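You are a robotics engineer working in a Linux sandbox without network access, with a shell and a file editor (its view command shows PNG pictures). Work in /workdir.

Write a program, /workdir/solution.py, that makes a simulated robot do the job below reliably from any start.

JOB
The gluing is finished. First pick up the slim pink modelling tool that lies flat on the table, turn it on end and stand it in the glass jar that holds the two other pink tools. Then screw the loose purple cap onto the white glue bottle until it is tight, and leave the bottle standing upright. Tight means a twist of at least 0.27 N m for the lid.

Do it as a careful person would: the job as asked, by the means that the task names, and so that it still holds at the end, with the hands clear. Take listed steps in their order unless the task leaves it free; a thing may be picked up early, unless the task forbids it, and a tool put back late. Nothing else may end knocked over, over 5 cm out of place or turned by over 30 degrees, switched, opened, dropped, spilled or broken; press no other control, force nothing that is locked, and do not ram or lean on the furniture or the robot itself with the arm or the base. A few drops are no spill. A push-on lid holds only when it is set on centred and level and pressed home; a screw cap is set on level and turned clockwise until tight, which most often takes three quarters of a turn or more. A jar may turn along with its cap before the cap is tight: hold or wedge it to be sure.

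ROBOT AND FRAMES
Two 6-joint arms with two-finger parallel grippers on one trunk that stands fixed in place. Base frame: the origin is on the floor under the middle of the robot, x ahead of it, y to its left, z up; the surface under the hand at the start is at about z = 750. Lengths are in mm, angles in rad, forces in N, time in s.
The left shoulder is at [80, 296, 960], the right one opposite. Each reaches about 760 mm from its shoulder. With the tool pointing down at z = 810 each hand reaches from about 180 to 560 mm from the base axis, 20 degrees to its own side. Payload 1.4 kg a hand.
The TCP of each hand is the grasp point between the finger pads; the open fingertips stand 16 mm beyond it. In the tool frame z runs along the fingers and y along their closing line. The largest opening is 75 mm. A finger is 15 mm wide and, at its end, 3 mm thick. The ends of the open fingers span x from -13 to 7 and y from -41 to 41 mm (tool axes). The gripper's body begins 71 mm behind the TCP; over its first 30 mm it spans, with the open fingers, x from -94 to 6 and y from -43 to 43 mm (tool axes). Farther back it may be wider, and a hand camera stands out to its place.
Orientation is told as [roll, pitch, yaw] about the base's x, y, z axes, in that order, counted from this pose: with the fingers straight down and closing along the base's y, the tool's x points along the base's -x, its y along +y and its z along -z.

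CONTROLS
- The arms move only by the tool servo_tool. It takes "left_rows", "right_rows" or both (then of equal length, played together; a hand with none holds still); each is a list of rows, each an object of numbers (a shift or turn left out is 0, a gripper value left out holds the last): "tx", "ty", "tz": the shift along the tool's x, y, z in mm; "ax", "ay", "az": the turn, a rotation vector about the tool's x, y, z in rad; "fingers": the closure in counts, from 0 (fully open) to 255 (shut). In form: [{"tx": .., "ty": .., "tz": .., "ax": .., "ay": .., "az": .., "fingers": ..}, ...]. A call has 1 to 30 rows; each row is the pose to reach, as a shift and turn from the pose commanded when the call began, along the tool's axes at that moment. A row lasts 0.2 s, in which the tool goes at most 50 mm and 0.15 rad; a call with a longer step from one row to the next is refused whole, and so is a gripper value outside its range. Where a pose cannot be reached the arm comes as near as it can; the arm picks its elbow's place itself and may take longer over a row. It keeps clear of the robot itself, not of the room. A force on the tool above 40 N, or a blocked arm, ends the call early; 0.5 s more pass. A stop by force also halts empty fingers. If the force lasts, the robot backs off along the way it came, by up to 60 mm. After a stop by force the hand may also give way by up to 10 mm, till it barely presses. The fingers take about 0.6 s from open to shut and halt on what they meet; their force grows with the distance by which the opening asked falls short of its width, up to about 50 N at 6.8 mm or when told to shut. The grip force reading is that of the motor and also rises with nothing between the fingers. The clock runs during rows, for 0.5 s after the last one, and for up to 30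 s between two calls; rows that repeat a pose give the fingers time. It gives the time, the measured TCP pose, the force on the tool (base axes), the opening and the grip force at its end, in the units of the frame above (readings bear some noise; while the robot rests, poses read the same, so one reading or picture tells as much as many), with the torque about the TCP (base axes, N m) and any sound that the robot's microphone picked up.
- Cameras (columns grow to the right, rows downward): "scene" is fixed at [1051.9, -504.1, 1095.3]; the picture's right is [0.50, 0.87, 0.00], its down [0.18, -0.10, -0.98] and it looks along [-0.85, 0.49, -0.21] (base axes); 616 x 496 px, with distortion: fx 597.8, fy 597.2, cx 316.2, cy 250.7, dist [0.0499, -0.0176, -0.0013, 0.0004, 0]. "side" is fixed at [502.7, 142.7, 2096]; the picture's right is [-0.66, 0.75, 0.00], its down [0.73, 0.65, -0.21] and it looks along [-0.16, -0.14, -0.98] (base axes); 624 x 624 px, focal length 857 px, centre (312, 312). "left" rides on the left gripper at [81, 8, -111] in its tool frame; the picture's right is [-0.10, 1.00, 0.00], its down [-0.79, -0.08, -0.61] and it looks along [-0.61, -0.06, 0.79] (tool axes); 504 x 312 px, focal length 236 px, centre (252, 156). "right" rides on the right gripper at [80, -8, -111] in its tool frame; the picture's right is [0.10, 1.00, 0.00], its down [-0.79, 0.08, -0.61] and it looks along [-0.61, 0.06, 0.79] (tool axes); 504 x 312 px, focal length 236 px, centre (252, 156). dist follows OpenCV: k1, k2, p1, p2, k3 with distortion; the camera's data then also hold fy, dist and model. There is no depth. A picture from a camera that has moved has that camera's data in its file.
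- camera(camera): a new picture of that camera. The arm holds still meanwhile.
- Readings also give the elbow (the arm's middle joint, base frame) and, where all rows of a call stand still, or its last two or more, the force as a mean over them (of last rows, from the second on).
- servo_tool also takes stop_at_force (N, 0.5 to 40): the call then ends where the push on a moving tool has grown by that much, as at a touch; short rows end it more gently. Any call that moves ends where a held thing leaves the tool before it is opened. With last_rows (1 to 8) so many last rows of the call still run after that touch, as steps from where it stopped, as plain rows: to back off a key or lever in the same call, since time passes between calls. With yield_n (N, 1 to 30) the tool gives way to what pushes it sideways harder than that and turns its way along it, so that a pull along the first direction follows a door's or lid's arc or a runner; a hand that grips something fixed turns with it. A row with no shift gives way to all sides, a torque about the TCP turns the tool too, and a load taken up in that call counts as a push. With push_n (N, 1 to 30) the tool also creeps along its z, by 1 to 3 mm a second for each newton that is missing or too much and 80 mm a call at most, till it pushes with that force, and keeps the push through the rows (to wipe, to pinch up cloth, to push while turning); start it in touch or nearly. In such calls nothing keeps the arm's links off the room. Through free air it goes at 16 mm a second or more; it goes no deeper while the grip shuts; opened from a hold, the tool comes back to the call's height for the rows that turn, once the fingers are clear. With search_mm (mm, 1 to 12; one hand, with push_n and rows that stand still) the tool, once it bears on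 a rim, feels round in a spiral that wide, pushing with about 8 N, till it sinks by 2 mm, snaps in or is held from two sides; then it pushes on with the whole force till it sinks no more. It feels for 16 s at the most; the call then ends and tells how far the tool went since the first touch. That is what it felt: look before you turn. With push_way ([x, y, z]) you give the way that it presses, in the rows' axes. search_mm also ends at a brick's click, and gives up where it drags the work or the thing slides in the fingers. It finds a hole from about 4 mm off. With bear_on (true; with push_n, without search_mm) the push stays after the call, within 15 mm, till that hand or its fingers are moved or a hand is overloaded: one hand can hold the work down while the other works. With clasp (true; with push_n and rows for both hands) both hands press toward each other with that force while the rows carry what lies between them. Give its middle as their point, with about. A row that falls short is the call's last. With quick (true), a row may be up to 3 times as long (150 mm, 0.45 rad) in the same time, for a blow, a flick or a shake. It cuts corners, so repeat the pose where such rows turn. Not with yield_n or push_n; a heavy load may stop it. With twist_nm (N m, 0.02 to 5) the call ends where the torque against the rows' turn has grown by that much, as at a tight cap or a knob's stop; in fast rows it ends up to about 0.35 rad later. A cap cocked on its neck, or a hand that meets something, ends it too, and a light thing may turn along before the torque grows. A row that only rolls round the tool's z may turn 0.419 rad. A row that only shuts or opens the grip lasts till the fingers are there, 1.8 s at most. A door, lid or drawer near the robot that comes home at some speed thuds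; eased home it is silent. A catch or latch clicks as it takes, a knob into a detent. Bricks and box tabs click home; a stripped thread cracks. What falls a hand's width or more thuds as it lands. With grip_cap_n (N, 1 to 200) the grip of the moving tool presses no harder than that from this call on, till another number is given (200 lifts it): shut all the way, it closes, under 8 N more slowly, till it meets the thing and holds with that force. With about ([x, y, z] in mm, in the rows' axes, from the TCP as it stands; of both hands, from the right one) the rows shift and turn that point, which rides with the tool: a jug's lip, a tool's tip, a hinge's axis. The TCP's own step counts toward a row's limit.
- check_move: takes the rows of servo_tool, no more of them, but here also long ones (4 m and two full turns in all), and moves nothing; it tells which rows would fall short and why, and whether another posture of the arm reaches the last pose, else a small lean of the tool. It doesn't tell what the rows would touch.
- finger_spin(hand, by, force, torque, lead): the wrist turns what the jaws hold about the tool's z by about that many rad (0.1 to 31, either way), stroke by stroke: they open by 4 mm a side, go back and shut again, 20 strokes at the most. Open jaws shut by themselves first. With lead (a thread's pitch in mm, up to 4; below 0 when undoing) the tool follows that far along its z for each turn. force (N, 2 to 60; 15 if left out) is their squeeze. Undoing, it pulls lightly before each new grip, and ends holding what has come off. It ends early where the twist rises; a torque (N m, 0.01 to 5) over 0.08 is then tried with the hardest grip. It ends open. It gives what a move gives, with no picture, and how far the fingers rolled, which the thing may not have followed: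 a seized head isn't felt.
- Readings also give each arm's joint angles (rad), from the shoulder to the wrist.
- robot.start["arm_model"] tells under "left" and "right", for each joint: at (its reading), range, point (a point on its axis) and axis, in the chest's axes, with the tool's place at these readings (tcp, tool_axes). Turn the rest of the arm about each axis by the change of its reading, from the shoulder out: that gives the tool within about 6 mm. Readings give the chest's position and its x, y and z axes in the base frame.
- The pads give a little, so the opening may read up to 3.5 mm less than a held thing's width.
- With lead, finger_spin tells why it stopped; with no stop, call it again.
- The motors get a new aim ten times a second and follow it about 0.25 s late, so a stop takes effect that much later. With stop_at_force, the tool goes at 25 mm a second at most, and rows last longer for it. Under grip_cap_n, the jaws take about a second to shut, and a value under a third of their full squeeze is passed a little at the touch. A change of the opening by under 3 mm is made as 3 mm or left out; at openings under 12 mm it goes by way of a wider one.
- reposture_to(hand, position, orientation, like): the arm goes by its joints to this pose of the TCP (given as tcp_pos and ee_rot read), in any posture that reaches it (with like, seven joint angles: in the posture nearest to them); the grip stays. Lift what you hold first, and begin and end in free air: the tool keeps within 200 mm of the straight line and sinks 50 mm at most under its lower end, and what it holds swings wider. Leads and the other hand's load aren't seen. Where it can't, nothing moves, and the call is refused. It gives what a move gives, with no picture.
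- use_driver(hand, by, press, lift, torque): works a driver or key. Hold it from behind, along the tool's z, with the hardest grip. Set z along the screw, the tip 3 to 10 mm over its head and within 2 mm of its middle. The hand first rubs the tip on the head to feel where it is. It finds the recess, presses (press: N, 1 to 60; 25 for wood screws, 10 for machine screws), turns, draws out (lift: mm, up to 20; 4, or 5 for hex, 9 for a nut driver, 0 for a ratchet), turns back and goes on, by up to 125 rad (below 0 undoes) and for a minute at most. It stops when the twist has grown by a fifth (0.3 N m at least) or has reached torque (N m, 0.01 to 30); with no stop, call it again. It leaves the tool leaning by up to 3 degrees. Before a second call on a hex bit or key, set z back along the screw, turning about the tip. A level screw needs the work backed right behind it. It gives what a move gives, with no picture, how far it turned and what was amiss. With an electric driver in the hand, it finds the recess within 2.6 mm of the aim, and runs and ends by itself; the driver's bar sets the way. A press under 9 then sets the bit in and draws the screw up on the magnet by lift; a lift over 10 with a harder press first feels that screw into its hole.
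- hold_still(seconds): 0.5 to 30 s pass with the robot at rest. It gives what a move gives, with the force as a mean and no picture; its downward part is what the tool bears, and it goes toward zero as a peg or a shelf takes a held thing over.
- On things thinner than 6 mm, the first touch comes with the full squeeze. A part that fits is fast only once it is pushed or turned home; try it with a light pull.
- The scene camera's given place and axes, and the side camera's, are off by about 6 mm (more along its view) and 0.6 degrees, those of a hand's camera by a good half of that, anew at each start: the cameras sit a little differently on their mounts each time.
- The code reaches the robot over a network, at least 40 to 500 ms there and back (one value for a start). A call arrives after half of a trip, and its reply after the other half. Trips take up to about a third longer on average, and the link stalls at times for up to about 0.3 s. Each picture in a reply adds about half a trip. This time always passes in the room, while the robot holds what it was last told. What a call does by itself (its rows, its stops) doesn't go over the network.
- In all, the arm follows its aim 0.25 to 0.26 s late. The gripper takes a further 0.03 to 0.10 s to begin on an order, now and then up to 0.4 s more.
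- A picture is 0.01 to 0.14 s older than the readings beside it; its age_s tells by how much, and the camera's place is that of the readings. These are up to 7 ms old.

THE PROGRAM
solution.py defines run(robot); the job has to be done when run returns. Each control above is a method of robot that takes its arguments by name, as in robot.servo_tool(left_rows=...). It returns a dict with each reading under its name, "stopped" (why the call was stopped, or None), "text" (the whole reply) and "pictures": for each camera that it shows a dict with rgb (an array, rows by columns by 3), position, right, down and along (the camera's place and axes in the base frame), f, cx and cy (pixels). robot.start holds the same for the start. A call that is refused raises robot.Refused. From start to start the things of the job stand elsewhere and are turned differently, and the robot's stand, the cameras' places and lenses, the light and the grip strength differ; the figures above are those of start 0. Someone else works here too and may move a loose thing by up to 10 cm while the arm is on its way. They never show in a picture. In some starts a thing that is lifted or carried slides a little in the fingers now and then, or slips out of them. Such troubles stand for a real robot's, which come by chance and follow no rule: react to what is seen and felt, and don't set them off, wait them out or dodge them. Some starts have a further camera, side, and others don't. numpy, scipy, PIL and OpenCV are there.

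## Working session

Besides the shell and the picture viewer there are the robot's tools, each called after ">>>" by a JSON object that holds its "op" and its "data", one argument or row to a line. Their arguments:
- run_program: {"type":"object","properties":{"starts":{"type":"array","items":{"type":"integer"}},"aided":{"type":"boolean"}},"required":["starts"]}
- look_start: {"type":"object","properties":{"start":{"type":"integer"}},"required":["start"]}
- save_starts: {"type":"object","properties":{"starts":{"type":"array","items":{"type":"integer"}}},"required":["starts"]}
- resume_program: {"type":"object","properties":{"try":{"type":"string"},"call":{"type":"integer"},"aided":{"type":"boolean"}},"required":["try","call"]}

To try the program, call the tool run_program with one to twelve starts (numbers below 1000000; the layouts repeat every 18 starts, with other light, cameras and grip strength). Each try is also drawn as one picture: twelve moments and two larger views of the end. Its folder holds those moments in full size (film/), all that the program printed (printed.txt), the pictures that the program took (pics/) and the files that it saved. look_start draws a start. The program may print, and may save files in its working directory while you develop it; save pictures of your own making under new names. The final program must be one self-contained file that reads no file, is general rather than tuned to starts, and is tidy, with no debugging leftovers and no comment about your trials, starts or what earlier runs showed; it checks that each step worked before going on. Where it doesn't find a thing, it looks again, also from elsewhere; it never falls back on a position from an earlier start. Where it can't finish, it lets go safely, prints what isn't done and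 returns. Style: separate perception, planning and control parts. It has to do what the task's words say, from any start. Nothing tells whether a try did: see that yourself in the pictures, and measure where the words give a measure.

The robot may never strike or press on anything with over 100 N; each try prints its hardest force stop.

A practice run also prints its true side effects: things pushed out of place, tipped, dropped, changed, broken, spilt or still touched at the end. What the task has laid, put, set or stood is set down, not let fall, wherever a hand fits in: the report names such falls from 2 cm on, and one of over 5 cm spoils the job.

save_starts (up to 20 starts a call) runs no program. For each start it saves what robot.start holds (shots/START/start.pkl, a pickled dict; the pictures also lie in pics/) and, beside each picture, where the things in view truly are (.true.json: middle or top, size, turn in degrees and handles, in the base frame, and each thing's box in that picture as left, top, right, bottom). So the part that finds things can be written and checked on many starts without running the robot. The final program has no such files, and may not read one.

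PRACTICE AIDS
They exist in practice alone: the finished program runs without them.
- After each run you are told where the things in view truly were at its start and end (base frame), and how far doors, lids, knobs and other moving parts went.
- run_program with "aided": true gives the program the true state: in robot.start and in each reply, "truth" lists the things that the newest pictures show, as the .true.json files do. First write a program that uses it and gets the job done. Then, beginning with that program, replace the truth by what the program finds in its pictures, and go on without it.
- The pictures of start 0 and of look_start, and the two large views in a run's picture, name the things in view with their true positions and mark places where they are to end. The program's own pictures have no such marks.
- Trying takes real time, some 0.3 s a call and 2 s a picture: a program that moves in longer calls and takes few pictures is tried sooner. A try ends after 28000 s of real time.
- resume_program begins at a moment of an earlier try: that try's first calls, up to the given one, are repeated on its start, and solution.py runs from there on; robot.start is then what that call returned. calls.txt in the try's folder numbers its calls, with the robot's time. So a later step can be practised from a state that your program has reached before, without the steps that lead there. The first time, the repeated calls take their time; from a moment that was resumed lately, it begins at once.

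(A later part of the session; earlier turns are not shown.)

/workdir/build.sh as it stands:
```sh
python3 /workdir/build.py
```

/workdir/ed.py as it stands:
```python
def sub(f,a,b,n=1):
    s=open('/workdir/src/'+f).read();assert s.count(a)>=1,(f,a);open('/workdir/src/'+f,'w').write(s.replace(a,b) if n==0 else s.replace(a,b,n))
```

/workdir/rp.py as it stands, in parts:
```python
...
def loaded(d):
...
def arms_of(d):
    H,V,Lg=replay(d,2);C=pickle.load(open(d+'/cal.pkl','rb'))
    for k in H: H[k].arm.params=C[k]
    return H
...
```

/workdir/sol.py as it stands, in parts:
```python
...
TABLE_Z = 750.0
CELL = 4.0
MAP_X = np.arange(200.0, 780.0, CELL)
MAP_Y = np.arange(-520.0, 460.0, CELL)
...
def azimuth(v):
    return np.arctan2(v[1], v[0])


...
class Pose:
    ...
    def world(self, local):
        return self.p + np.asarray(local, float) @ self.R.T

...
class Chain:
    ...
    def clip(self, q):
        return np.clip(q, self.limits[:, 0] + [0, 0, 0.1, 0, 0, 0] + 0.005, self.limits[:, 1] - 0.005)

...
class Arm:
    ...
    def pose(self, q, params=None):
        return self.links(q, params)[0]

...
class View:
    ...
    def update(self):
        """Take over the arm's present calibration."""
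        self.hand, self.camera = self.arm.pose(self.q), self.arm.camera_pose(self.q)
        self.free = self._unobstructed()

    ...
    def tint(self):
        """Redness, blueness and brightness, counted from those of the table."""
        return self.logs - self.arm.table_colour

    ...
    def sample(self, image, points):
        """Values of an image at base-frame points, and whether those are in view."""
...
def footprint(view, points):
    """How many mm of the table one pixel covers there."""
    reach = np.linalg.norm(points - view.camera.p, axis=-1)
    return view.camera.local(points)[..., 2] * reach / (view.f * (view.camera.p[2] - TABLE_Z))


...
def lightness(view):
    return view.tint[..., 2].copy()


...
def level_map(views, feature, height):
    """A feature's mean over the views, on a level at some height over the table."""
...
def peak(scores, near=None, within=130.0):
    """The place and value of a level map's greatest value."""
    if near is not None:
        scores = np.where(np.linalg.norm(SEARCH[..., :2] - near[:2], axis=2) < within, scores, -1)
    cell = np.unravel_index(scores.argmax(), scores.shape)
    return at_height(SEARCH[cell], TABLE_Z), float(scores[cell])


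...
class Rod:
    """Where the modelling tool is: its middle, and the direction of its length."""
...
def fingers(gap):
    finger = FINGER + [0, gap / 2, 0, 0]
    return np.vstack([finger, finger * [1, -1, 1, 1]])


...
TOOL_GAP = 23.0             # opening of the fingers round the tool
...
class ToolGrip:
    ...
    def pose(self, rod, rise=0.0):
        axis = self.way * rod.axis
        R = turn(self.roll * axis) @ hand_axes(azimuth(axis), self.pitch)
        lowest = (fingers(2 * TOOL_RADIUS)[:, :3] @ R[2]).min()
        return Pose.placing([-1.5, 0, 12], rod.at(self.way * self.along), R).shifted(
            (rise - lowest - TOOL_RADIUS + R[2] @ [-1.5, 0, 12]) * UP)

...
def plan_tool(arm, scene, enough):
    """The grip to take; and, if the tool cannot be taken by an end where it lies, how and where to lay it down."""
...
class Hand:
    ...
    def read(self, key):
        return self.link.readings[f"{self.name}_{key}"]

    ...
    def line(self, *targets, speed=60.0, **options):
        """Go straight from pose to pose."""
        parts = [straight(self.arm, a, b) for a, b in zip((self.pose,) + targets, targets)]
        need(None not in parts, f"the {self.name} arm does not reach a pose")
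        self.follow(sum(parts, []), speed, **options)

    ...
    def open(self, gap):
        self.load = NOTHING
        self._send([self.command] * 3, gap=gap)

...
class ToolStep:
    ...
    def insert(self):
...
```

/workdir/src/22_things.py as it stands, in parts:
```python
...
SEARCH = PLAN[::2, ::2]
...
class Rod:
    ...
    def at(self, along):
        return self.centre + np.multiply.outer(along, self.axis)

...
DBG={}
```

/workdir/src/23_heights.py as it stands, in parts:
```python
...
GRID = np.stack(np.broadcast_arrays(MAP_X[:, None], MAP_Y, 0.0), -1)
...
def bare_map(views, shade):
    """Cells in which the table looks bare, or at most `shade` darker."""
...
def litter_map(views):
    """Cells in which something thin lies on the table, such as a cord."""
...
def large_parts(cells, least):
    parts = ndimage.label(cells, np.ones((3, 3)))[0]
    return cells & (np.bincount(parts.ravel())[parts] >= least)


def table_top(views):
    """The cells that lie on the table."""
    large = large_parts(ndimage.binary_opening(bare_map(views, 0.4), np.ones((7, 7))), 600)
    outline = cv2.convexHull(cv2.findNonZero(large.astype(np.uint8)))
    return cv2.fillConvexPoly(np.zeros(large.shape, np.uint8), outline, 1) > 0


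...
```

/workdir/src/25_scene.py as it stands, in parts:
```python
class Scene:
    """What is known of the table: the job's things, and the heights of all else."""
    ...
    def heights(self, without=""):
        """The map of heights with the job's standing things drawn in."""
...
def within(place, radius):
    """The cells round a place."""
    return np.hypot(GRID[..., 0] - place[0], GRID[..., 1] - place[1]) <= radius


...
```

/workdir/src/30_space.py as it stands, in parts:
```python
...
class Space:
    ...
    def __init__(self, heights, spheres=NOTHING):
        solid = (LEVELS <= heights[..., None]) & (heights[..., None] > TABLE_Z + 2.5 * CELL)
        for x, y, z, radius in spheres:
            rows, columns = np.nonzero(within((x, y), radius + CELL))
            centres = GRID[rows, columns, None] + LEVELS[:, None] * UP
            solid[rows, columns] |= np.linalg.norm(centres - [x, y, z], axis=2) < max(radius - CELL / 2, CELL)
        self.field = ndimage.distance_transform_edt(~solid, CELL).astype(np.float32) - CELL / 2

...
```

```bash
cd /workdir && cat > t40.py <<'E'
from rp import *
d=sys.argv[1];H,V,Lg,tr=loaded(d)
ends=[int(l.split()[0]) for l in open(d+'/full.txt') if 'SURVEY' in l]
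x0,x1,y0,y1=map(float,sys.argv[2:6]);st=float(sys.argv[6])
P=np.stack(np.broadcast_arrays(np.arange(x0,x1,st)[:,None],np.arange(y0,y1,st),751.0),-1)
ims=[]
for e in ends[:1]+ends[-2:]:
    vs=[v for v in V if v.n<=e][-32:];C=[];W=[]
    for v in vs:
        val,seen=v.sample(v.tint.astype(np.float32),P);w=seen&(footprint(v,P)<2.4);C.append(np.where(w[...,None],val,np.nan))
    M=np.nan_to_num(np.nanmedian(C,0));g=M[...,2]-(M[...,0]+M[...,1])/3
    ims.append((np.exp(np.dstack([g+M[...,1]-.3,g,g+M[...,0]+.15]))*110).clip(0,255).astype(np.uint8))
cv2.imwrite('v/a.png',np.vstack(ims))
for n,t in sorted(tr.items()): print(n,t,end='; ')
E
OMP_NUM_THREADS=1 python3 t40.py runs/030_start115 370 590 -280 280 0.5 2>/dev/null
```

```text
ball modelling tool [537.  16. 825.]; banding wheel [385. 285. 770.]; banding wheel plate [385. 285. 800.]; blue paint pot [522. 262. 765.]; blue paint pot lid [522. 262. 779.]; brush cup [350. 120. 795.]; candle glass [ 580. -148.  780.]; clay flower [564. -66. 769.]; clear plastic bag [ 402. -282.  770.]; cone modelling tool [547.  23. 826.]; cord offcut [ 358. -108.  751.]; glass tool jar [540.  11. 809.]; glue bottle [473. 184. 826.]; green paint pot [551. 331. 765.]; green paint pot lid [551. 331. 779.]; lid [420.  60. 759.]; magenta clay pendant [331. -55. 755.]; paint brush [341. 144. 837.]; pendant cord [320. -98. 751.]; pendant cord end [308. -81. 751.]; pink booklet [ 330. -188.  751.]; pink booklet cover [ 330. -189.  753.]; pink clay crumb [471. -35. 751.]; red paint pot [562. 208. 765.]; red paint pot lid [562. 208. 779.]; resin lamp [405. 510. 795.]; resin lamp button [440. 560. 843.]; resin lamp drawer [442. 510. 774.]; resin pot [528. 391. 765.]; resin pot lid [528. 391. 779.]; short white cord [417. -55. 751.]; small black dish [557.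 -63. 759.]; small paint pot [454. -78. 756.]; small paint pot lid [454. -78. 760.]; spoon modelling tool [ 501. -103.  754.]; sunflower bead [ 438. -144.  757.]; tea light [ 581. -147.  765.]; tool jar [540.  11. 756.]; toothpick [295. -35. 751.]; torn brown paper [ 381. -134.  750.]; water bottle [ 545. -260.  862.]; white clay ball [ 397. -306.  772.]; white clay charm [595.   9. 754.]; white clay crumb [ 483. -220.  751.]; white cord [405. -67. 751.]; yellow clay pellet [625. -36. 753.]; yellow paint pot [535. 150. 765.]; yellow paint pot lid [535. 150. 779.]; 
```

View /workdir/v/a.png

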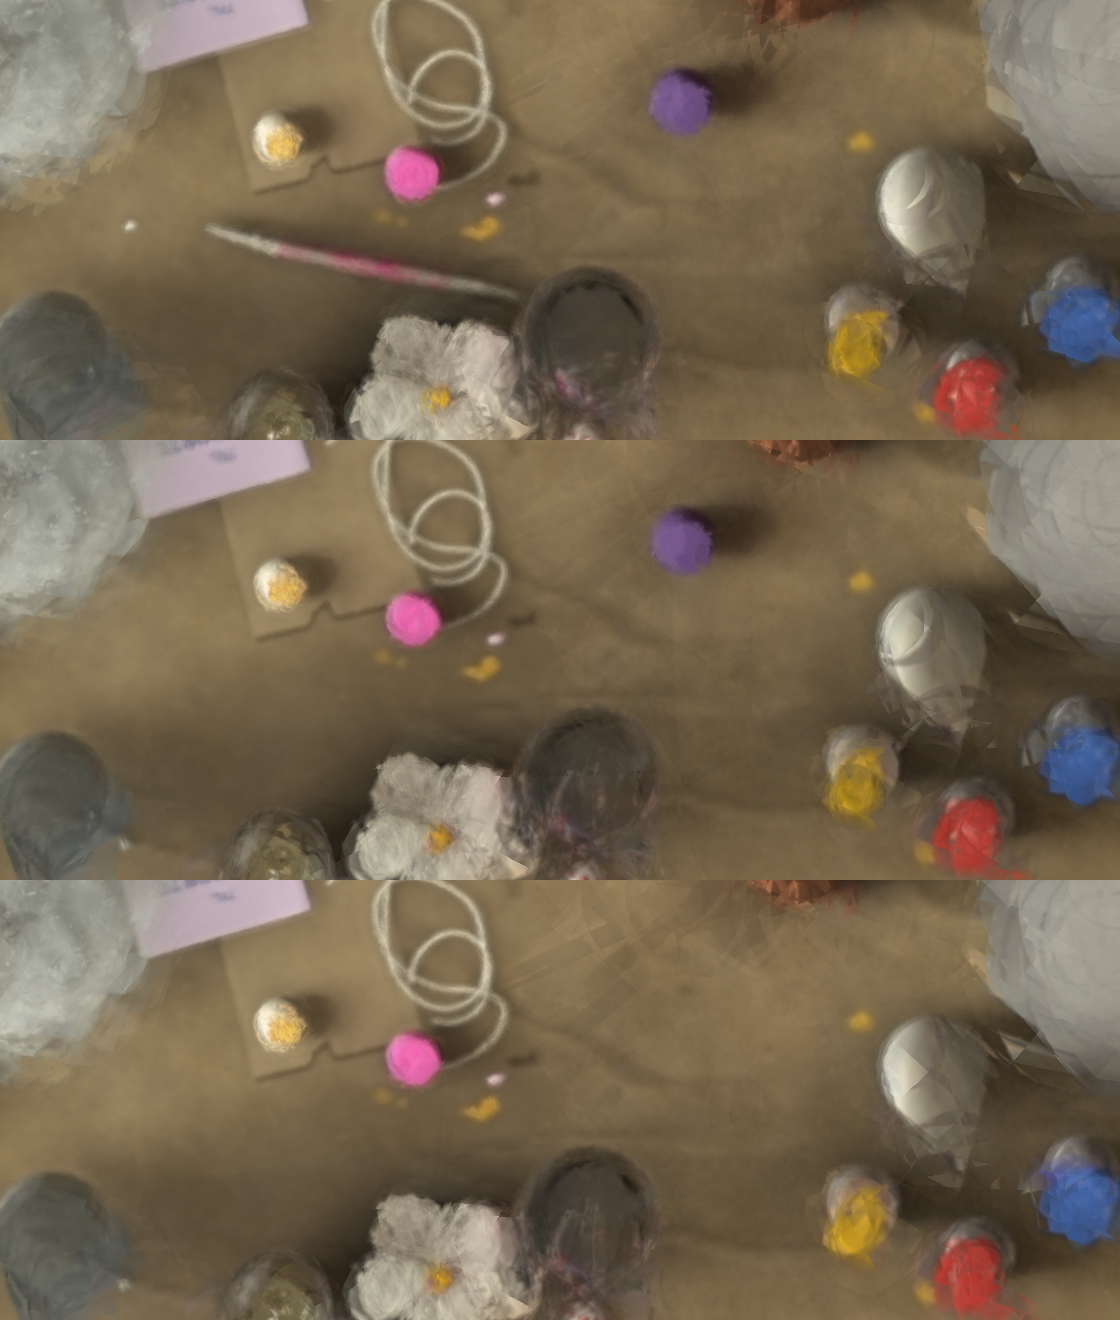

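```bash
cd /workdir; cat > t41.py <<'E'
from rp import *
import glob,os
def surveys(d):
    H,V,Lg,tr=loaded(d)
    ends=[int(l.split()[0]) for l in open(d+'/full.txt') if 'SURVEY' in l]
    return H,[[v for v in V if v.n<=e][-32:] for e in ends],tr,V
def specks(view):
    return cv2.morphologyEx(lightness(view), cv2.MORPH_TOPHAT, np.ones((7, 7), np.uint8))
def bluespecks(view):
    t=view.tint
    return cv2.morphologyEx((t[...,2]+0.67*t[...,1]-0.33*t[...,0]).astype(np.float32), cv2.MORPH_TOPHAT, np.ones((7, 7), np.uint8))
if __name__=='__main__':
  ims=[]
  for d in sorted(glob.glob('runs/030_*')+glob.glob('runs/029_*')+glob.glob('runs/027_*')):
    H,S,tr,V=surveys(d);off=tr['tool jar']-[540,61,756];out=[]
    for f in (specks,bluespecks):
        M=level_map(S[0],f,1.5);M2=M-cv2.medianBlur(M,5)
        vals=[peak(M2,np.array(p)+off,13)[1] for p in ([483,-170,0],[471,15,0],[485,11,0],[440,200,0],[478,-38,0])]
        out.append(np.array(vals))
        if d.endswith(('115','114','100')): ims.append(cv2.resize((M2[30:170,90:330]*600).clip(0,255).astype(np.uint8),None,fx=2.5,fy=2.5,interpolation=cv2.INTER_NEAREST))
    print(d[5:],*out,flush=True)
  cv2.imwrite('v/a.png',np.vstack([np.hstack(ims[i:i+2]) for i in range(0,len(ims),2)]))
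E
OMP_NUM_THREADS=1 python3 t41.py; grep -ho "'tool': \[[^]]*\]" runs/0{27,29,30}_*/full.txt | tr -d "'[]," | tr ' ' '\n' | grep '^0' | sort -n | uniq -c | tr '\n' ';'
```

```text
027_start21 [0.31 0.48 0.16 0.04 0.07] [0.39 0.59 0.12 0.04 0.05]
027_start22 [0.39 0.58 0.17 0.1  0.08] [0.5  0.74 0.1  0.06 0.06]
027_start23 [0.22 0.38 0.38 0.05 0.05] [0.29 0.49 0.49 0.06 0.03]
027_start25 [0.35 0.45 0.29 0.1  0.08] [0.45 0.56 0.37 0.04 0.05]
027_start26 [0.37 0.49 0.17 0.12 0.08] [0.48 0.61 0.15 0.08 0.07]
027_start28 [0.4  0.45 0.13 0.06 0.07] [0.51 0.58 0.1  0.08 0.06]
027_start33 [0.34 0.53 0.53 0.06 0.07] [0.43 0.65 0.65 0.06 0.06]
027_start8 [0.31 0.51 0.17 0.13 0.06] [0.4  0.62 0.13 0.08 0.04]
029_start100 [0.3  0.53 0.15 0.06 0.07] [0.38 0.65 0.13 0.06 0.06]
029_start101 [0.35 0.58 0.58 0.1  0.08] [0.44 0.69 0.69 0.07 0.06]
029_start102 [0.34 0.55 0.55 0.09 0.08] [0.41 0.64 0.64 0.11 0.06]
029_start103 [0.47 0.58 0.21 0.08 0.1 ] [0.58 0.7  0.21 0.1  0.08]
029_start104 [0.4  0.5  0.5  0.06 0.08] [0.49 0.59 0.59 0.07 0.06]
029_start105 [0.34 0.55 0.55 0.03 0.07] [0.43 0.67 0.67 0.03 0.05]
029_start106 [0.32 0.59 0.59 0.08 0.08] [0.42 0.74 0.74 0.09 0.06]
029_start107 [0.11 0.52 0.52 0.06 0.06] [0.14 0.62 0.62 0.07 0.05]
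029_start108 [0.27 0.54 0.16 0.14 0.1 ] [0.35 0.67 0.14 0.1  0.08]
029_start109 [0.34 0.63 0.21 0.05 0.09] [0.41 0.77 0.15 0.05 0.06]
029_start112 [0.36 0.56 0.2  0.14 0.08] [0.46 0.68 0.15 0.08 0.07]
029_start113 [0.27 0.51 0.16 0.05 0.06] [0.34 0.63 0.22 0.05 0.04]
030_start105 [0.38 0.56 0.56 0.03 0.07] [0.48 0.69 0.69 0.03 0.06]
030_start110 [0.32 0.44 0.13 0.01 0.07] [0.41 0.55 0.1  0.02 0.04]
030_start111 [0.28 0.52 0.15 0.05 0.08] [0.37 0.64 0.12 0.05 0.07]
030_start114 [0.32 0.45 0.16 0.04 0.07] [0.4  0.55 0.11 0.04 0.05]
030_start115 [0.4  0.52 0.17 0.13 0.07] [0.5  0.62 0.13 0.05 0.05]
030_start116 [0.31 0.57 0.16 0.12 0.07] [0.39 0.68 0.11 0.06 0.04]
030_start117 [0.38 0.61 0.2  0.11 0.1 ] [0.48 0.74 0.17 0.08 0.06]
030_start118 [0.32 0.45 0.12 0.07 0.08] [0.41 0.58 0.12 0.07 0.06]
      1 0.71;      1 0.74;      1 0.75;      2 0.76;      3 0.77;      1 0.78;      1 0.79;      3 0.81;      1 0.83;      2 0.85;      1 0.86;      2 0.87;      5 0.88;      5 0.89;      6 0.9;      5 0.91;      3 0.92;      6 0.94;     16 0.95;     54 0.96;     50 0.97;
```

View /workdir/v/a.png

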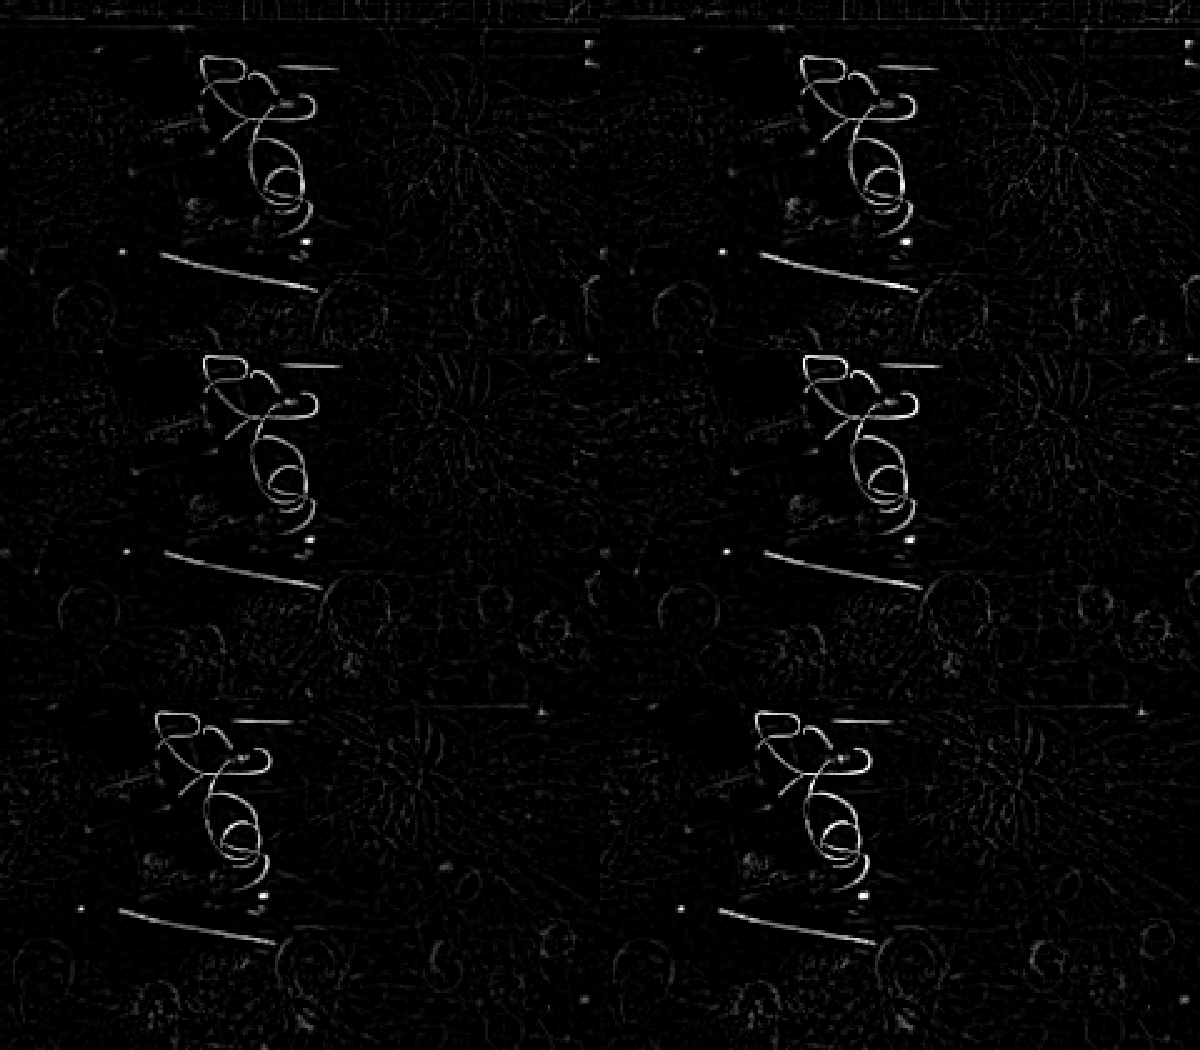

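```bash
cd /workdir && cp -r src src_bak_030 && cat ed.py && cat > /tmp/edit.py <<'EOF'
from ed import sub
sub('22_things','''def purple_lines(view):''','''def pale_specks(view):
    return cv2.morphologyEx(view.tint @ np.float32([-0.33, 0.67, 1]), cv2.MORPH_TOPHAT, np.ones((7, 7), np.uint8))


def purple_lines(view):''')
EOF
cat src/25_scene.py; grep -n "litter_map" -A12 src/23_heights.py; sed -n 280,296p src/22_things.py; cat t34.py
```

```text
def sub(f,a,b,n=1):
    s=open('/workdir/src/'+f).read();assert s.count(a)>=1,(f,a);open('/workdir/src/'+f,'w').write(s.replace(a,b) if n==0 else s.replace(a,b,n))
class Scene:
    """What is known of the table: the job's things, and the heights of all else."""

    def __init__(self, views):
        self.tool, self.jar = find_tool(views), find_jar(views)
        self.cap, self.bottle = find_cap(views), find_bottle(views)
        self.capped = self.bottle is not None and is_capped(views, self.bottle)
        top = table_top(views)
        self.bare = top & ~large_parts(~bare_map(views, 0.9) | litter_map(views), 18)
        self.clutter = np.where(ndimage.binary_dilation(top, iterations=4), height_map(views), TABLE_Z)
        self.jar_tools, self.jar_tips = np.zeros((2, 0, 3))
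        if self.jar is not None:
            self.jar_tools = jar_contents(views, self.jar)
            tips = within(self.jar, 50) & (self.clutter > self.jar[2] + 22)
            self.jar_tips = (GRID + self.clutter[..., None] * UP)[tips] - self.jar
        for place, radius in ((self.jar, 50), (self.cap, 26), (self.bottle, 38)):
            if place is not None:
                fringe = within(place, radius + 7) & (self.clutter > TABLE_Z + 70) & (place is self.bottle)
                self.clutter[within(place, radius) | fringe] = TABLE_Z
                self.bare[within(place, radius)] = True
        if self.tool is not None:
            for place in self.tool.at(np.arange(-80, 81, 8)):
                self.bare[within(place, 11)] = True
        self.clutter[~large_parts(self.clutter > TABLE_Z + 6, 7)] = TABLE_Z
        self.bare = ~large_parts(~self.bare, 7)

    def heights(self, without=""):
        """The map of heights with the job's standing things drawn in."""
        columns = []
        if self.jar is not None:
            columns += [(self.jar + 4 * UP, JAR_RADIUS)] + [(self.jar + tip, 3) for tip in self.jar_tips]
        if self.cap is not None and "cap" not in without:
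            columns.append((self.cap + CAP_HEIGHT * UP, CAP_RADIUS))
        if self.bottle is not None and "bottle" not in without:
            columns += [(self.bottle + rise * UP, radius) for rise, radius in BOTTLE_OUTLINE]
        heights = self.clutter.copy()
        for top, radius in columns:
            heights = np.maximum(heights, within(top, radius) * top[2])
        return heights

    def bare_room(self, without=""):
        """How far each cell is from anything that is not bare table, in mm."""
        return ndimage.distance_transform_edt(self.bare & (self.heights(without) < TABLE_Z + 6), CELL) - CELL / 2


def within(place, radius):
    """The cells round a place."""
    return np.hypot(GRID[..., 0] - place[0], GRID[..., 1] - place[1]) <= radius


def read_map(values, points):
    cells = (np.asarray(points)[..., :2] - GRID[0, 0, :2]) / CELL
    return ndimage.map_coordinates(values, np.moveaxis(cells, -1, 0), order=1)
106:def litter_map(views):
107-    """Cells in which something thin lies on the table, such as a cord."""
108-    points, votes, count = GRID + (TABLE_Z + 1) * UP, 0, 0
109-    for view in views:
110-        values, seen = view.sample(cv2.dilate(thin_things(view) * (view.tint[..., 2] > 0), np.ones((3, 3))), points)
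111-        seen &= footprint(view, points) < 3
112-        votes, count = votes + seen * values, count + seen
113-    return votes > 0.5 * (count + 1)
114-
115-
116-def large_parts(cells, least):
117-    parts = ndimage.label(cells, np.ones((3, 3)))[0]
118-    return cells & (np.bincount(parts.ravel())[parts] >= least)
def find_tool(views, near=None):
    """The tool where it lies flat on the table."""
    ridge = cv2.morphologyEx(level_map(views, rosy, TOOL_RADIUS), cv2.MORPH_TOPHAT, np.ones((7, 7), np.uint8))
    span, found = np.arange(-18, 19) * SEARCH_STEP, []
    for angle in np.radians(np.arange(0, 180, 4)):
        along, across = (span[:, None] * np.cos(a) + span * np.sin(a) for a in (angle, angle + np.pi / 2))
        line, flanks = ((abs(along) < 42) * ramp(abs(abs(across) - offset), 3.5, 1) for offset in (0, 10))
        kernel = line / line.sum() - flanks / flanks.sum()
        found.append((*peak(cv2.filter2D(np.sqrt(ridge), -1, kernel), near), angle))
    foot, score, angle = max(found, key=lambda row: row[1])
    rod, quality = fit_tool(views, Rod(foot + TOOL_RADIUS * UP, heading(angle)), [heading(angle + np.pi / 2)])
    DBG['tool'] = score, max([0]+[r[1] for r in found if apart(r[0], foot) > 50]), quality
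    return rod if score > 0.3 and quality > 0.78 else None


DBG={}
from rp import *
import copy
rng=np.random.default_rng(int(sys.argv[2]));what=sys.argv[1]
for d in ['029_start%d'%s for s in (100,101,105,109,112,113,107,108)]:
    S0=scene_of('runs/'+d,0);H=arms_of('runs/'+d);A={k:getattr(v,'arm',v) for k,v in H.items()}
    for rep in range(int(sys.argv[3])):
        S=copy.deepcopy(S0)
        for tr in range(2000):
            o=rng.uniform(40,100)*heading(rng.uniform(0,7))
            if what=='tool':
                T=Rod(S0.tool.centre+o,heading(azimuth(S0.tool.axis)+rng.normal()*.3))
                if read_map(S.bare_room(),T.at(np.linspace(-82,82,21))).min()>6: S.tool=T;break
            else:
                old=getattr(S0,what);setattr(S,what,None);room=S.bare_room();setattr(S,what,old+o)
                near=np.linalg.norm((S0.tool.at(np.linspace(-82,82,21))-old-o)[:,:2],axis=1).min()
                if min(near,read_map(room,(old+o)[None])[0])>dict(cap=15,bottle=27,jar=35)[what]+8: break
        else: print(d,'no place');break
        t=time.time()
        if what in('tool','jar'):
            g,r=plan_tool(A['right'],S,6);res=(g is not None,np.array(DBG['plan']))
        else:
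            p=plan_pick(A['left'],S);res=(p is not None,round(DBG['pick'],1),p and np.degrees(p))
            if what=='bottle':
                S.cap=None;res+=(round(plan_stroke(Body(A['left'],CAP_GAP),Space(S.heights('bottle')),S.bottle-CAP_SUNK*UP,(0,-10,10,-20,20),(40,55,70,105))[1],1),)
                q=plan_tightening(A['right'],A['left'],S);res+=(q is not None,np.array(DBG['tight'] or 0))
        print(d,what,o[:2].round(),*res,flush=True)
```

```bash
cd /workdir && cat > /tmp/edit.py <<'EOF'
import sys;sys.path.insert(0,'/workdir')
from ed import sub
import re
sub('22_things.py','''def purple_lines(view):''','''def pale_specks(view):
    blue = view.tint @ [-0.33, 0.67, 1]
    return cv2.morphologyEx(blue.astype(np.float32), cv2.MORPH_TOPHAT, np.ones((7, 7), np.uint8))


def purple_lines(view):''')
s=open('src/23_heights.py').read();a=s.index('def litter_map');b=s.index('def large_parts')
open('src/23_heights.py','w').write(s[:a]+'''def litter_map(views):
    """Cells in which something small and pale lies on the table, such as a cord or a crumb."""
    specks = level_map(views, pale_specks, 1.5)
    points = SEARCH[specks - cv2.medianBlur(specks, 5) > 0.24]
    litter = np.zeros(GRID.shape[:2], bool)
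    litter[tuple(np.round((points - GRID[0, 0])[:, :2] / CELL).astype(int).T)] = True
    return litter


'''+s[b:])
sub('25_scene.py','''        top = table_top(views)
        self.bare = top & ~large_parts(~bare_map(views, 0.9) | litter_map(views), 18)
''','''        top, litter = table_top(views), litter_map(views)
        self.bare = top & ~large_parts(~bare_map(views, 0.9), 18)
''')
sub('25_scene.py','''                self.bare[within(place, radius)] = True
        if self.tool is not None:
            for place in self.tool.at(np.arange(-80, 81, 8)):
                self.bare[within(place, 11)] = True
        self.clutter[~large_parts(self.clutter > TABLE_Z + 6, 7)] = TABLE_Z
        self.bare = ~large_parts(~self.bare, 7)
''','''                self.bare |= within(place, radius)
                litter &= ~within(place, radius)
        if self.tool is not None:
            for place in self.tool.at(np.arange(-82, 83, 4)):
                self.bare |= within(place, 11)
                litter &= ~within(place, 8)
        raised = large_parts(self.clutter > TABLE_Z + 6, 7)
        self.bare = ~(large_parts(~self.bare, 7) | raised)
        self.clutter = np.where(raised & (self.clutter > TABLE_Z + 10), self.clutter, TABLE_Z + 3 * litter)
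''')
sub('25_scene.py','(self.heights(without) < TABLE_Z + 6)','(self.heights(without) <= TABLE_Z)')
sub('30_space.py','(heights[..., None] > TABLE_Z + 2.5 * CELL)','(heights[..., None] > TABLE_Z)')
sub('22_things.py','return rod if score > 0.3 and quality > 0.78 else None','return rod if score + quality > 1.33 else None')
EOF
python3 /tmp/edit.py; sh build.sh
cat > t42.py <<'E'
from t41 import *
os.makedirs('sc',exist_ok=True)
ds=sorted(glob.glob('runs/030_*')+glob.glob('runs/029_*')+glob.glob('runs/027_*'))[int(sys.argv[1])::2]
for d in ds:
    H,SV,tr,V=surveys(d);S=Scene(SV[0]);off=tr['tool jar']-[540,61,756]
    pickle.dump(dict(S.__dict__,tool=(S.tool.centre,S.tool.axis)),open('sc/'+d[5:]+'.pkl','wb'))
    M=level_map(SV[0],pale_specks,1.5);M-=cv2.medianBlur(M,5);guess=S.tool.centre+[-18,-117,0];c,v=peak(M,guess,20)
    old=[l for l in open(d+'/full.txt') if ' plan ' in l][0].strip()
    g,r=plan_tool(H['right'].arm,S,6)
    print(d[5:],'crumb',(c-guess)[:2].round(),round(v,2),np.array(DBG['plan']).round(1),g and (g.way,g.along,round(np.degrees(g.pitch)),round(np.degrees(g.roll))),r and ((r[1].centre-S.tool.centre)[:2].round(),round(np.degrees(azimuth(r[1].axis)-azimuth(S.tool.axis)))),'| OLD',old[7:].replace('  ',' '),flush=True)
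E
(OMP_NUM_THREADS=1 python3 t42.py 0 > /tmp/o0 2>&1 & OMP_NUM_THREADS=1 python3 t42.py 1 > /tmp/o1 2>&1; wait; cat /tmp/o0 /tmp/o1)
```

```text
Still running in the background as job /tmp/bash_jobs.1000/1cf50159d8c4 (pid 7676).
```

```bash
cat /tmp/o0 /tmp/o1 | sed 's/  */ /g' | cut -c1-190
```

```text
027_start21 crumb [-3. 1.] 0.39 [-16.2 10. 8.4 7.8 10.5] (1, -30, 20, -6) (array([-20., 40.]), 10) | OLD [-16.2 8.6 6.5 7.4 10.5] [ 1. -36. 0. -12.] [-20. -70. 0.]
027_start23 crumb [-1. -0.] 0.29 [ 1.5 10.4 8.1 8.4 10.9] (1, -36, 10, -6) (array([-80., -40.]), 30) | OLD [1.5 5.8 4.3 4.8 8.8] [ 1. -36. 0. -6.] [-20. -80. 0.]
027_start26 crumb [-1. -1.] 0.48 [-26.4 9.7 8. 7.6 10.4] (1, -36, 20, -6) (array([-20., 50.]), 10) | OLD [-25.1 8.8 7.5 6.9 8.3] [ 1. -30. 0. -12.] [-20. -80. 0.]
027_start33 crumb [-3. -0.] 0.43 [ 0.6 11.1 8.6 8.8 12. ] (1, -36, 10, -6) (array([-20., 10.]), 0) | OLD [0.6 7.8 7.6 6.3 6.1] [ 1. -36. 0. -12.] [-20. -80. 0.]
029_start100 crumb [-2. -2.] 0.38 [-17.5 8.8 7.8 7.8 6.9] (1, -30, 0, -12) (array([-30., -80.]), 10) | OLD [-17.5 10. 7.7 8.6 10.8] [ 1. -36. 0. -12.] [-20. -70. 0.]
029_start102 crumb [-2. 1.] 0.41 [ 0.1 10.2 7.9 8.8 10.5] (1, -36, 10, -6) (array([-20., 30.]), 10) | OLD [ 0.1 10.7 8.3 10. 10.5] [ 1. -36. 0. -6.] [-20. -70. 0.]
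029_start104 crumb [-2. 1.] 0.49 [-32.6 9.5 7.2 8.3 11.2] (1, -30, 10, -6) (array([-30., -60.]), 0) | OLD [-32.6 9.5 7.3 8.5 10.5] [ 1. -36. 0. -12.] [-20. -70. 0.]
029_start106 crumb [-2. -1.] 0.42 [-27.1 8.6 6.5 7.8 10.5] (1, -30, 20, -6) (array([-20., 40.]), 10) | OLD [-26.9 8.4 8.1 6.3 10.5] [ 1. -30. 10. -12.] [-20. -70. 0.]
029_start108 crumb [-2. -1.] 0.42 [-18.6 9.5 7.3 8.8 10.4] (1, -36, 10, -6) (array([-20., 30.]), 10) | OLD [-18.6 9.1 6.9 8.8 11.2] [ 1. -36. 10. -6.] [-30. -60. 0.]
029_start112 crumb [-2. 1.] 0.46 [-5.7 9.5 7.3 8.1 10.5] (1, -36, 20, 0) (array([-20., 40.]), 10) | OLD [-5.8 5.6 5. 7.6 4.2] [ 1. -36. 0. -12.] [-30. -80. 0.]
030_start105 crumb [-2. -0.] 0.48 [ 1. 11.7 9.2 9.5 12. ] (1, -36, 0, -6) (array([-20., 10.]), 0) | OLD [ 1. 11.3 8.9 9.5 10.2] [ 1. -36. 0. -6.] [-20. -70. 0.]
030_start111 crumb [-2. 1.] 0.37 [-3.5 9.6 7.5 7.8 10.5] (1, -30, 20, -6) (array([-20., 40.]), 10) | OLD [-3.5 10.3 9.2 8.1 9.3] [ 1. -30. 10. -6.] [-20. -70. 0.]
030_start115 crumb [0. 0.] 0.5 [-2.8 10.1 8. 7.8 11.2] (1, -30, 20, -6) (array([-20., 30.]), 10) | OLD [-2.8 6.8 8.7 5.2 5.9] [ 1. -36. 0. -6.] [-20. -80. 0.]
030_start117 crumb [0. 0.] 0.48 [-29.6 8.4 8.9 6.6 6.9] (1, -30, 0, -12) (array([-30., -80.]), 10) | OLD [-29.6 8.5 8.7 6.6 7.9] [ 1. -30. 0. -12.] [-20. -80. 0.]
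027_start22 crumb [-0. 1.] 0.5 [-4.5 9.6 7.5 7.6 10.5] (1, -36, 20, -6) (array([-20., 40.]), 10) | OLD [-4.5 5.7 8.1 7.1 4.1] [ 1. -36. 0. -12.] [-30. -80. 0.]
027_start25 crumb [ 0. -1.] 0.45 [ 1.3 10.2 7.9 8.8 10.5] (1, -36, 10, -6) (array([-20., 30.]), 10) | OLD [1.3 7.2 8.4 5.9 5.5] [ 1. -36. 0. -12.] [-20. -80. 0.]
027_start28 crumb [-2. 1.] 0.51 [-17.5 7.7 6.2 9.8 5.9] (1, -36, 0, -6) (array([-20., -40.]), 60) | OLD [-17.5 7.8 7.9 6. 7.6] [ 1. -30. 0. -12.] [-20. -80. 0.]
027_start8 crumb [-3. 1.] 0.4 [-24.2 8.7 6.6 7.6 11.2] (1, -36, 20, -6) (array([-20., 40.]), 10) | OLD [-24.2 8.7 6.5 8.6 10.5] [ 1. -36. 0. -12.] [-20. -70. 0.]
029_start101 crumb [-0. -2.] 0.44 [-37.4 7.1 5.2 9. 8.7] (1, -24, 10, -6) (array([-20., -70.]), 0) | OLD [-37.4 9.3 7.2 9.9 8.6] [ 1. -36. 0. -6.] [-20. -70. 0.]
029_start103 crumb [-2. -1.] 0.58 [-32.1 8.3 6.1 9.1 11.2] (1, -30, 10, -6) (array([-30., -60.]), 0) | OLD [-32.1 9.7 7.5 9.4 10.2] [ 1. -36. 0. -6.] [-20. -70. 0.]
029_start105 crumb [-1. -1.] 0.43 [-2. 9.9 8.4 7.6 12. ] (1, -36, 20, -6) (array([-20., 20.]), 0) | OLD [-2. 5. 4.9 3.5 9.7] [ 1. -36. 0. -6.] [-30. -70. 0.]
029_start107 crumb [-1. -0.] 0.37 [-12.1 9.8 7.7 7.6 11.2] (1, -36, 20, -6) (array([-20., 30.]), 10) | OLD [-12.1 6.3 5. 7.4 4.9] [ 1. -36. 10. -12.] [-20. -70. 0.]
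029_start109 crumb [-3. 1.] 0.41 [-24.5 4.5 3.8 6.3 3.4] (1, -18, 20, -6) (array([-20., -80.]), 0) | OLD [-24.5 7.6 7. 5.9 7.9] [ 1. -24. 10. -6.] [-20. -80. 0.]
029_start113 crumb [-0. 1.] 0.34 [-0. 9.3 7. 8.8 12. ] (1, -36, 10, -6) (array([-20., 0.]), 0) | OLD [-0.2 7.5 6.1 5.9 6.9] [ 1. -36. 0. -6.] [-20. -80. 0.]
030_start110 crumb [-0. 1.] 0.41 [-20.4 9.8 7.7 8.5 8.2] (1, -36, 0, -12) (array([-20., -40.]), 60) | OLD [-20.4 9.8 7.7 8.5 8.7] [ 1. -36. 0. -12.] [-20. -70. 0.]
030_start114 crumb [-1. -1.] 0.4 [-22.8 8.8 6.6 7.6 12. ] (1, -36, 0, -12) (array([-30., -60.]), 0) | OLD [-22.8 9.7 7.9 7.6 9.5] [ 1. -36. 0. -12.] [-20. -70. 0.]
030_start116 crumb [-3. 1.] 0.39 [-23. 8.4 6.4 7.8 10.5] (1, -30, 20, -6) (array([-20., 40.]), 10) | OLD [-23. 9. 7.5 7.1 9. ] [ 1. -36. 0. -12.] [-20. -70. 0.]
030_start118 crumb [-2. 2.] 0.41 [-18.6 9.4 7.4 10.1 7.3] (1, -36, 0, -6) (array([-20., -40.]), 60) | OLD [-18.6 11.1 8.7 10.1 10.5] [ 1. -36. 0. -6.] [-20. -70. 0.]
```

```bash
cd /workdir && cat > t43.py <<'E'
from rp import *
def load(n):
    D=pickle.load(open('sc/'+n+'.pkl','rb'));S=Scene.__new__(Scene);S.__dict__.update(D);S.tool=Rod(*D['tool']);return S
def draw(S,arm,g,r,z=10):
    h=S.heights();I=cv2.applyColorMap(((h-750)/240*255).clip(0,255).astype(np.uint8),cv2.COLORMAP_TURBO);I[(h<751)&S.bare]=(255,255,255);I[(h<751)&~S.bare]=(190,190,190);I[h==753]=0
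    I=cv2.resize(I,None,fx=z,fy=z,interpolation=cv2.INTER_NEAREST);px=lambda p:(int(((p[1]-MAP_Y[0])/4+.5)*z),int(((p[0]-MAP_X[0])/4+.5)*z))
    items=[(S.tool,g,(255,0,255))]
    if r:
        S2=__import__('copy').copy(S);S2.tool=r[1];g2,r2=plan_tool(arm,S2,0);items+=[(r[1],r[0],(0,160,0)),(r[1],g2,(255,0,0))];print((g2.way,g2.along,np.degrees([g2.pitch,g2.roll])),r2,DBG['plan'])
    for rod,gr,c in items:
        cv2.line(I,px(rod.at(-81)),px(rod.at(81)),c,2);P=gr.pose(rod).world(fingers(TOOL_GAP)[:,:3])
        for p in P[P[:,2]<765]: cv2.circle(I,px(p),3,c,-1)
    x,y=px(S.tool.centre);return I[y-260:y+170,max(x-450,0):max(x-450,0)+800]
if __name__=='__main__':
    ims=[]
    for n in sys.argv[1:]:
        S=load(n);arm=arms_of('runs/'+n)['right'].arm;g,r=plan_tool(arm,S,6);ims.append(draw(S,arm,g,r))
    cv2.imwrite('v/a.png',np.vstack([np.hstack(ims[i:i+2]) for i in range(0,len(ims),2)]))
E
OMP_NUM_THREADS=1 python3 t43.py 027_start21 030_start115 030_start105 030_start110 029_start100 027_start23
```

```text
(-1, 36.0, array([-3.,  0.])) None (12.0, 12.0)
(-1, 36.0, array([-9.,  0.])) None (11.814340591430664, 11.814340591430664)
(-1, 36.0, array([-3.,  0.])) None (10.19410514831543, 10.19410514831543)
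(1, 36.0, array([-14.,   0.])) None (12.0, 12.0)
(1, 36.0, array([-3.,  0.])) None (12.0, 12.0)
(1, 36.0, array([-14.,   0.])) None (12.0, 12.0)
```

View /workdir/v/a.png

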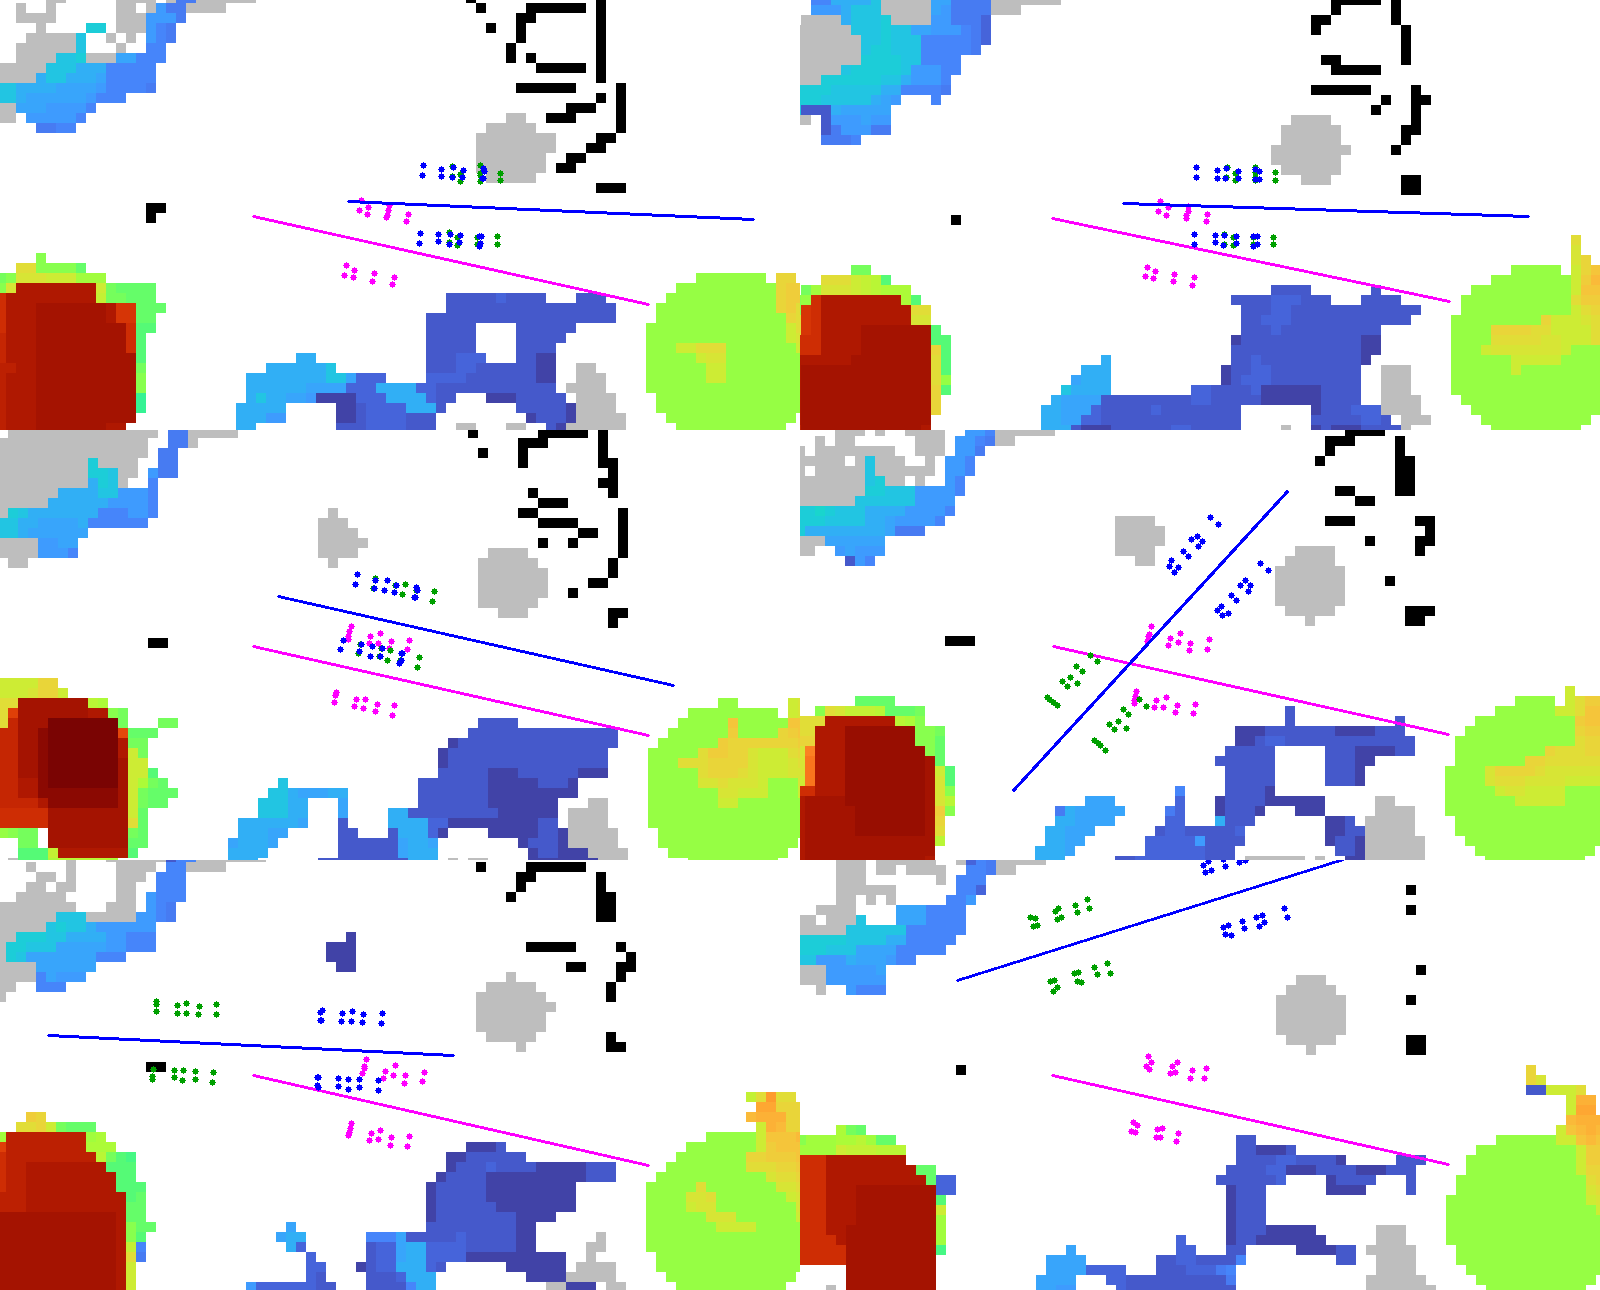

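```bash
cd /workdir && cat > t44.py <<'E'
from t41 import *
def mosaic(views):
    stack=[]
    for view in views:
        values,seen=view.sample((view.tint@[-0.33,0.67,1]).astype(np.float32),SEARCH)
        stack.append(np.where(seen&(footprint(view,SEARCH)<3),values,np.nan))
    return np.nan_to_num(np.nanmedian(stack,0)).astype(np.float32)
ims=[]
for n in sys.argv[1:]:
    H,SV,tr,V=surveys('runs/'+n);M=mosaic(SV[0]);T=M-ndimage.median_filter(M,17)
    c=np.round((tr['spoon modelling tool']-SEARCH[0,0])[:2]/2.5).astype(int)
    I=cv2.cvtColor((T*200+80).clip(0,255).astype(np.uint8),cv2.COLOR_GRAY2BGR);I[T>0.22]=(0,255,255);I[T>0.3]=(0,0,255)
    ims.append(cv2.resize(I[c[0]-85:c[0]+30,max(c[1]-70,0):max(c[1]-70,0)+200],None,fx=3,fy=3,interpolation=cv2.INTER_NEAREST))
cv2.imwrite('v/a.png',np.vstack([np.hstack(ims[i:i+2]) for i in range(0,len(ims),2)]))
E
OMP_NUM_THREADS=1 python3 t44.py 027_start21 030_start115 030_start105 029_start113 029_start100 027_start23 029_start107 030_start114 2>/dev/null
```

```text
(no output)
```

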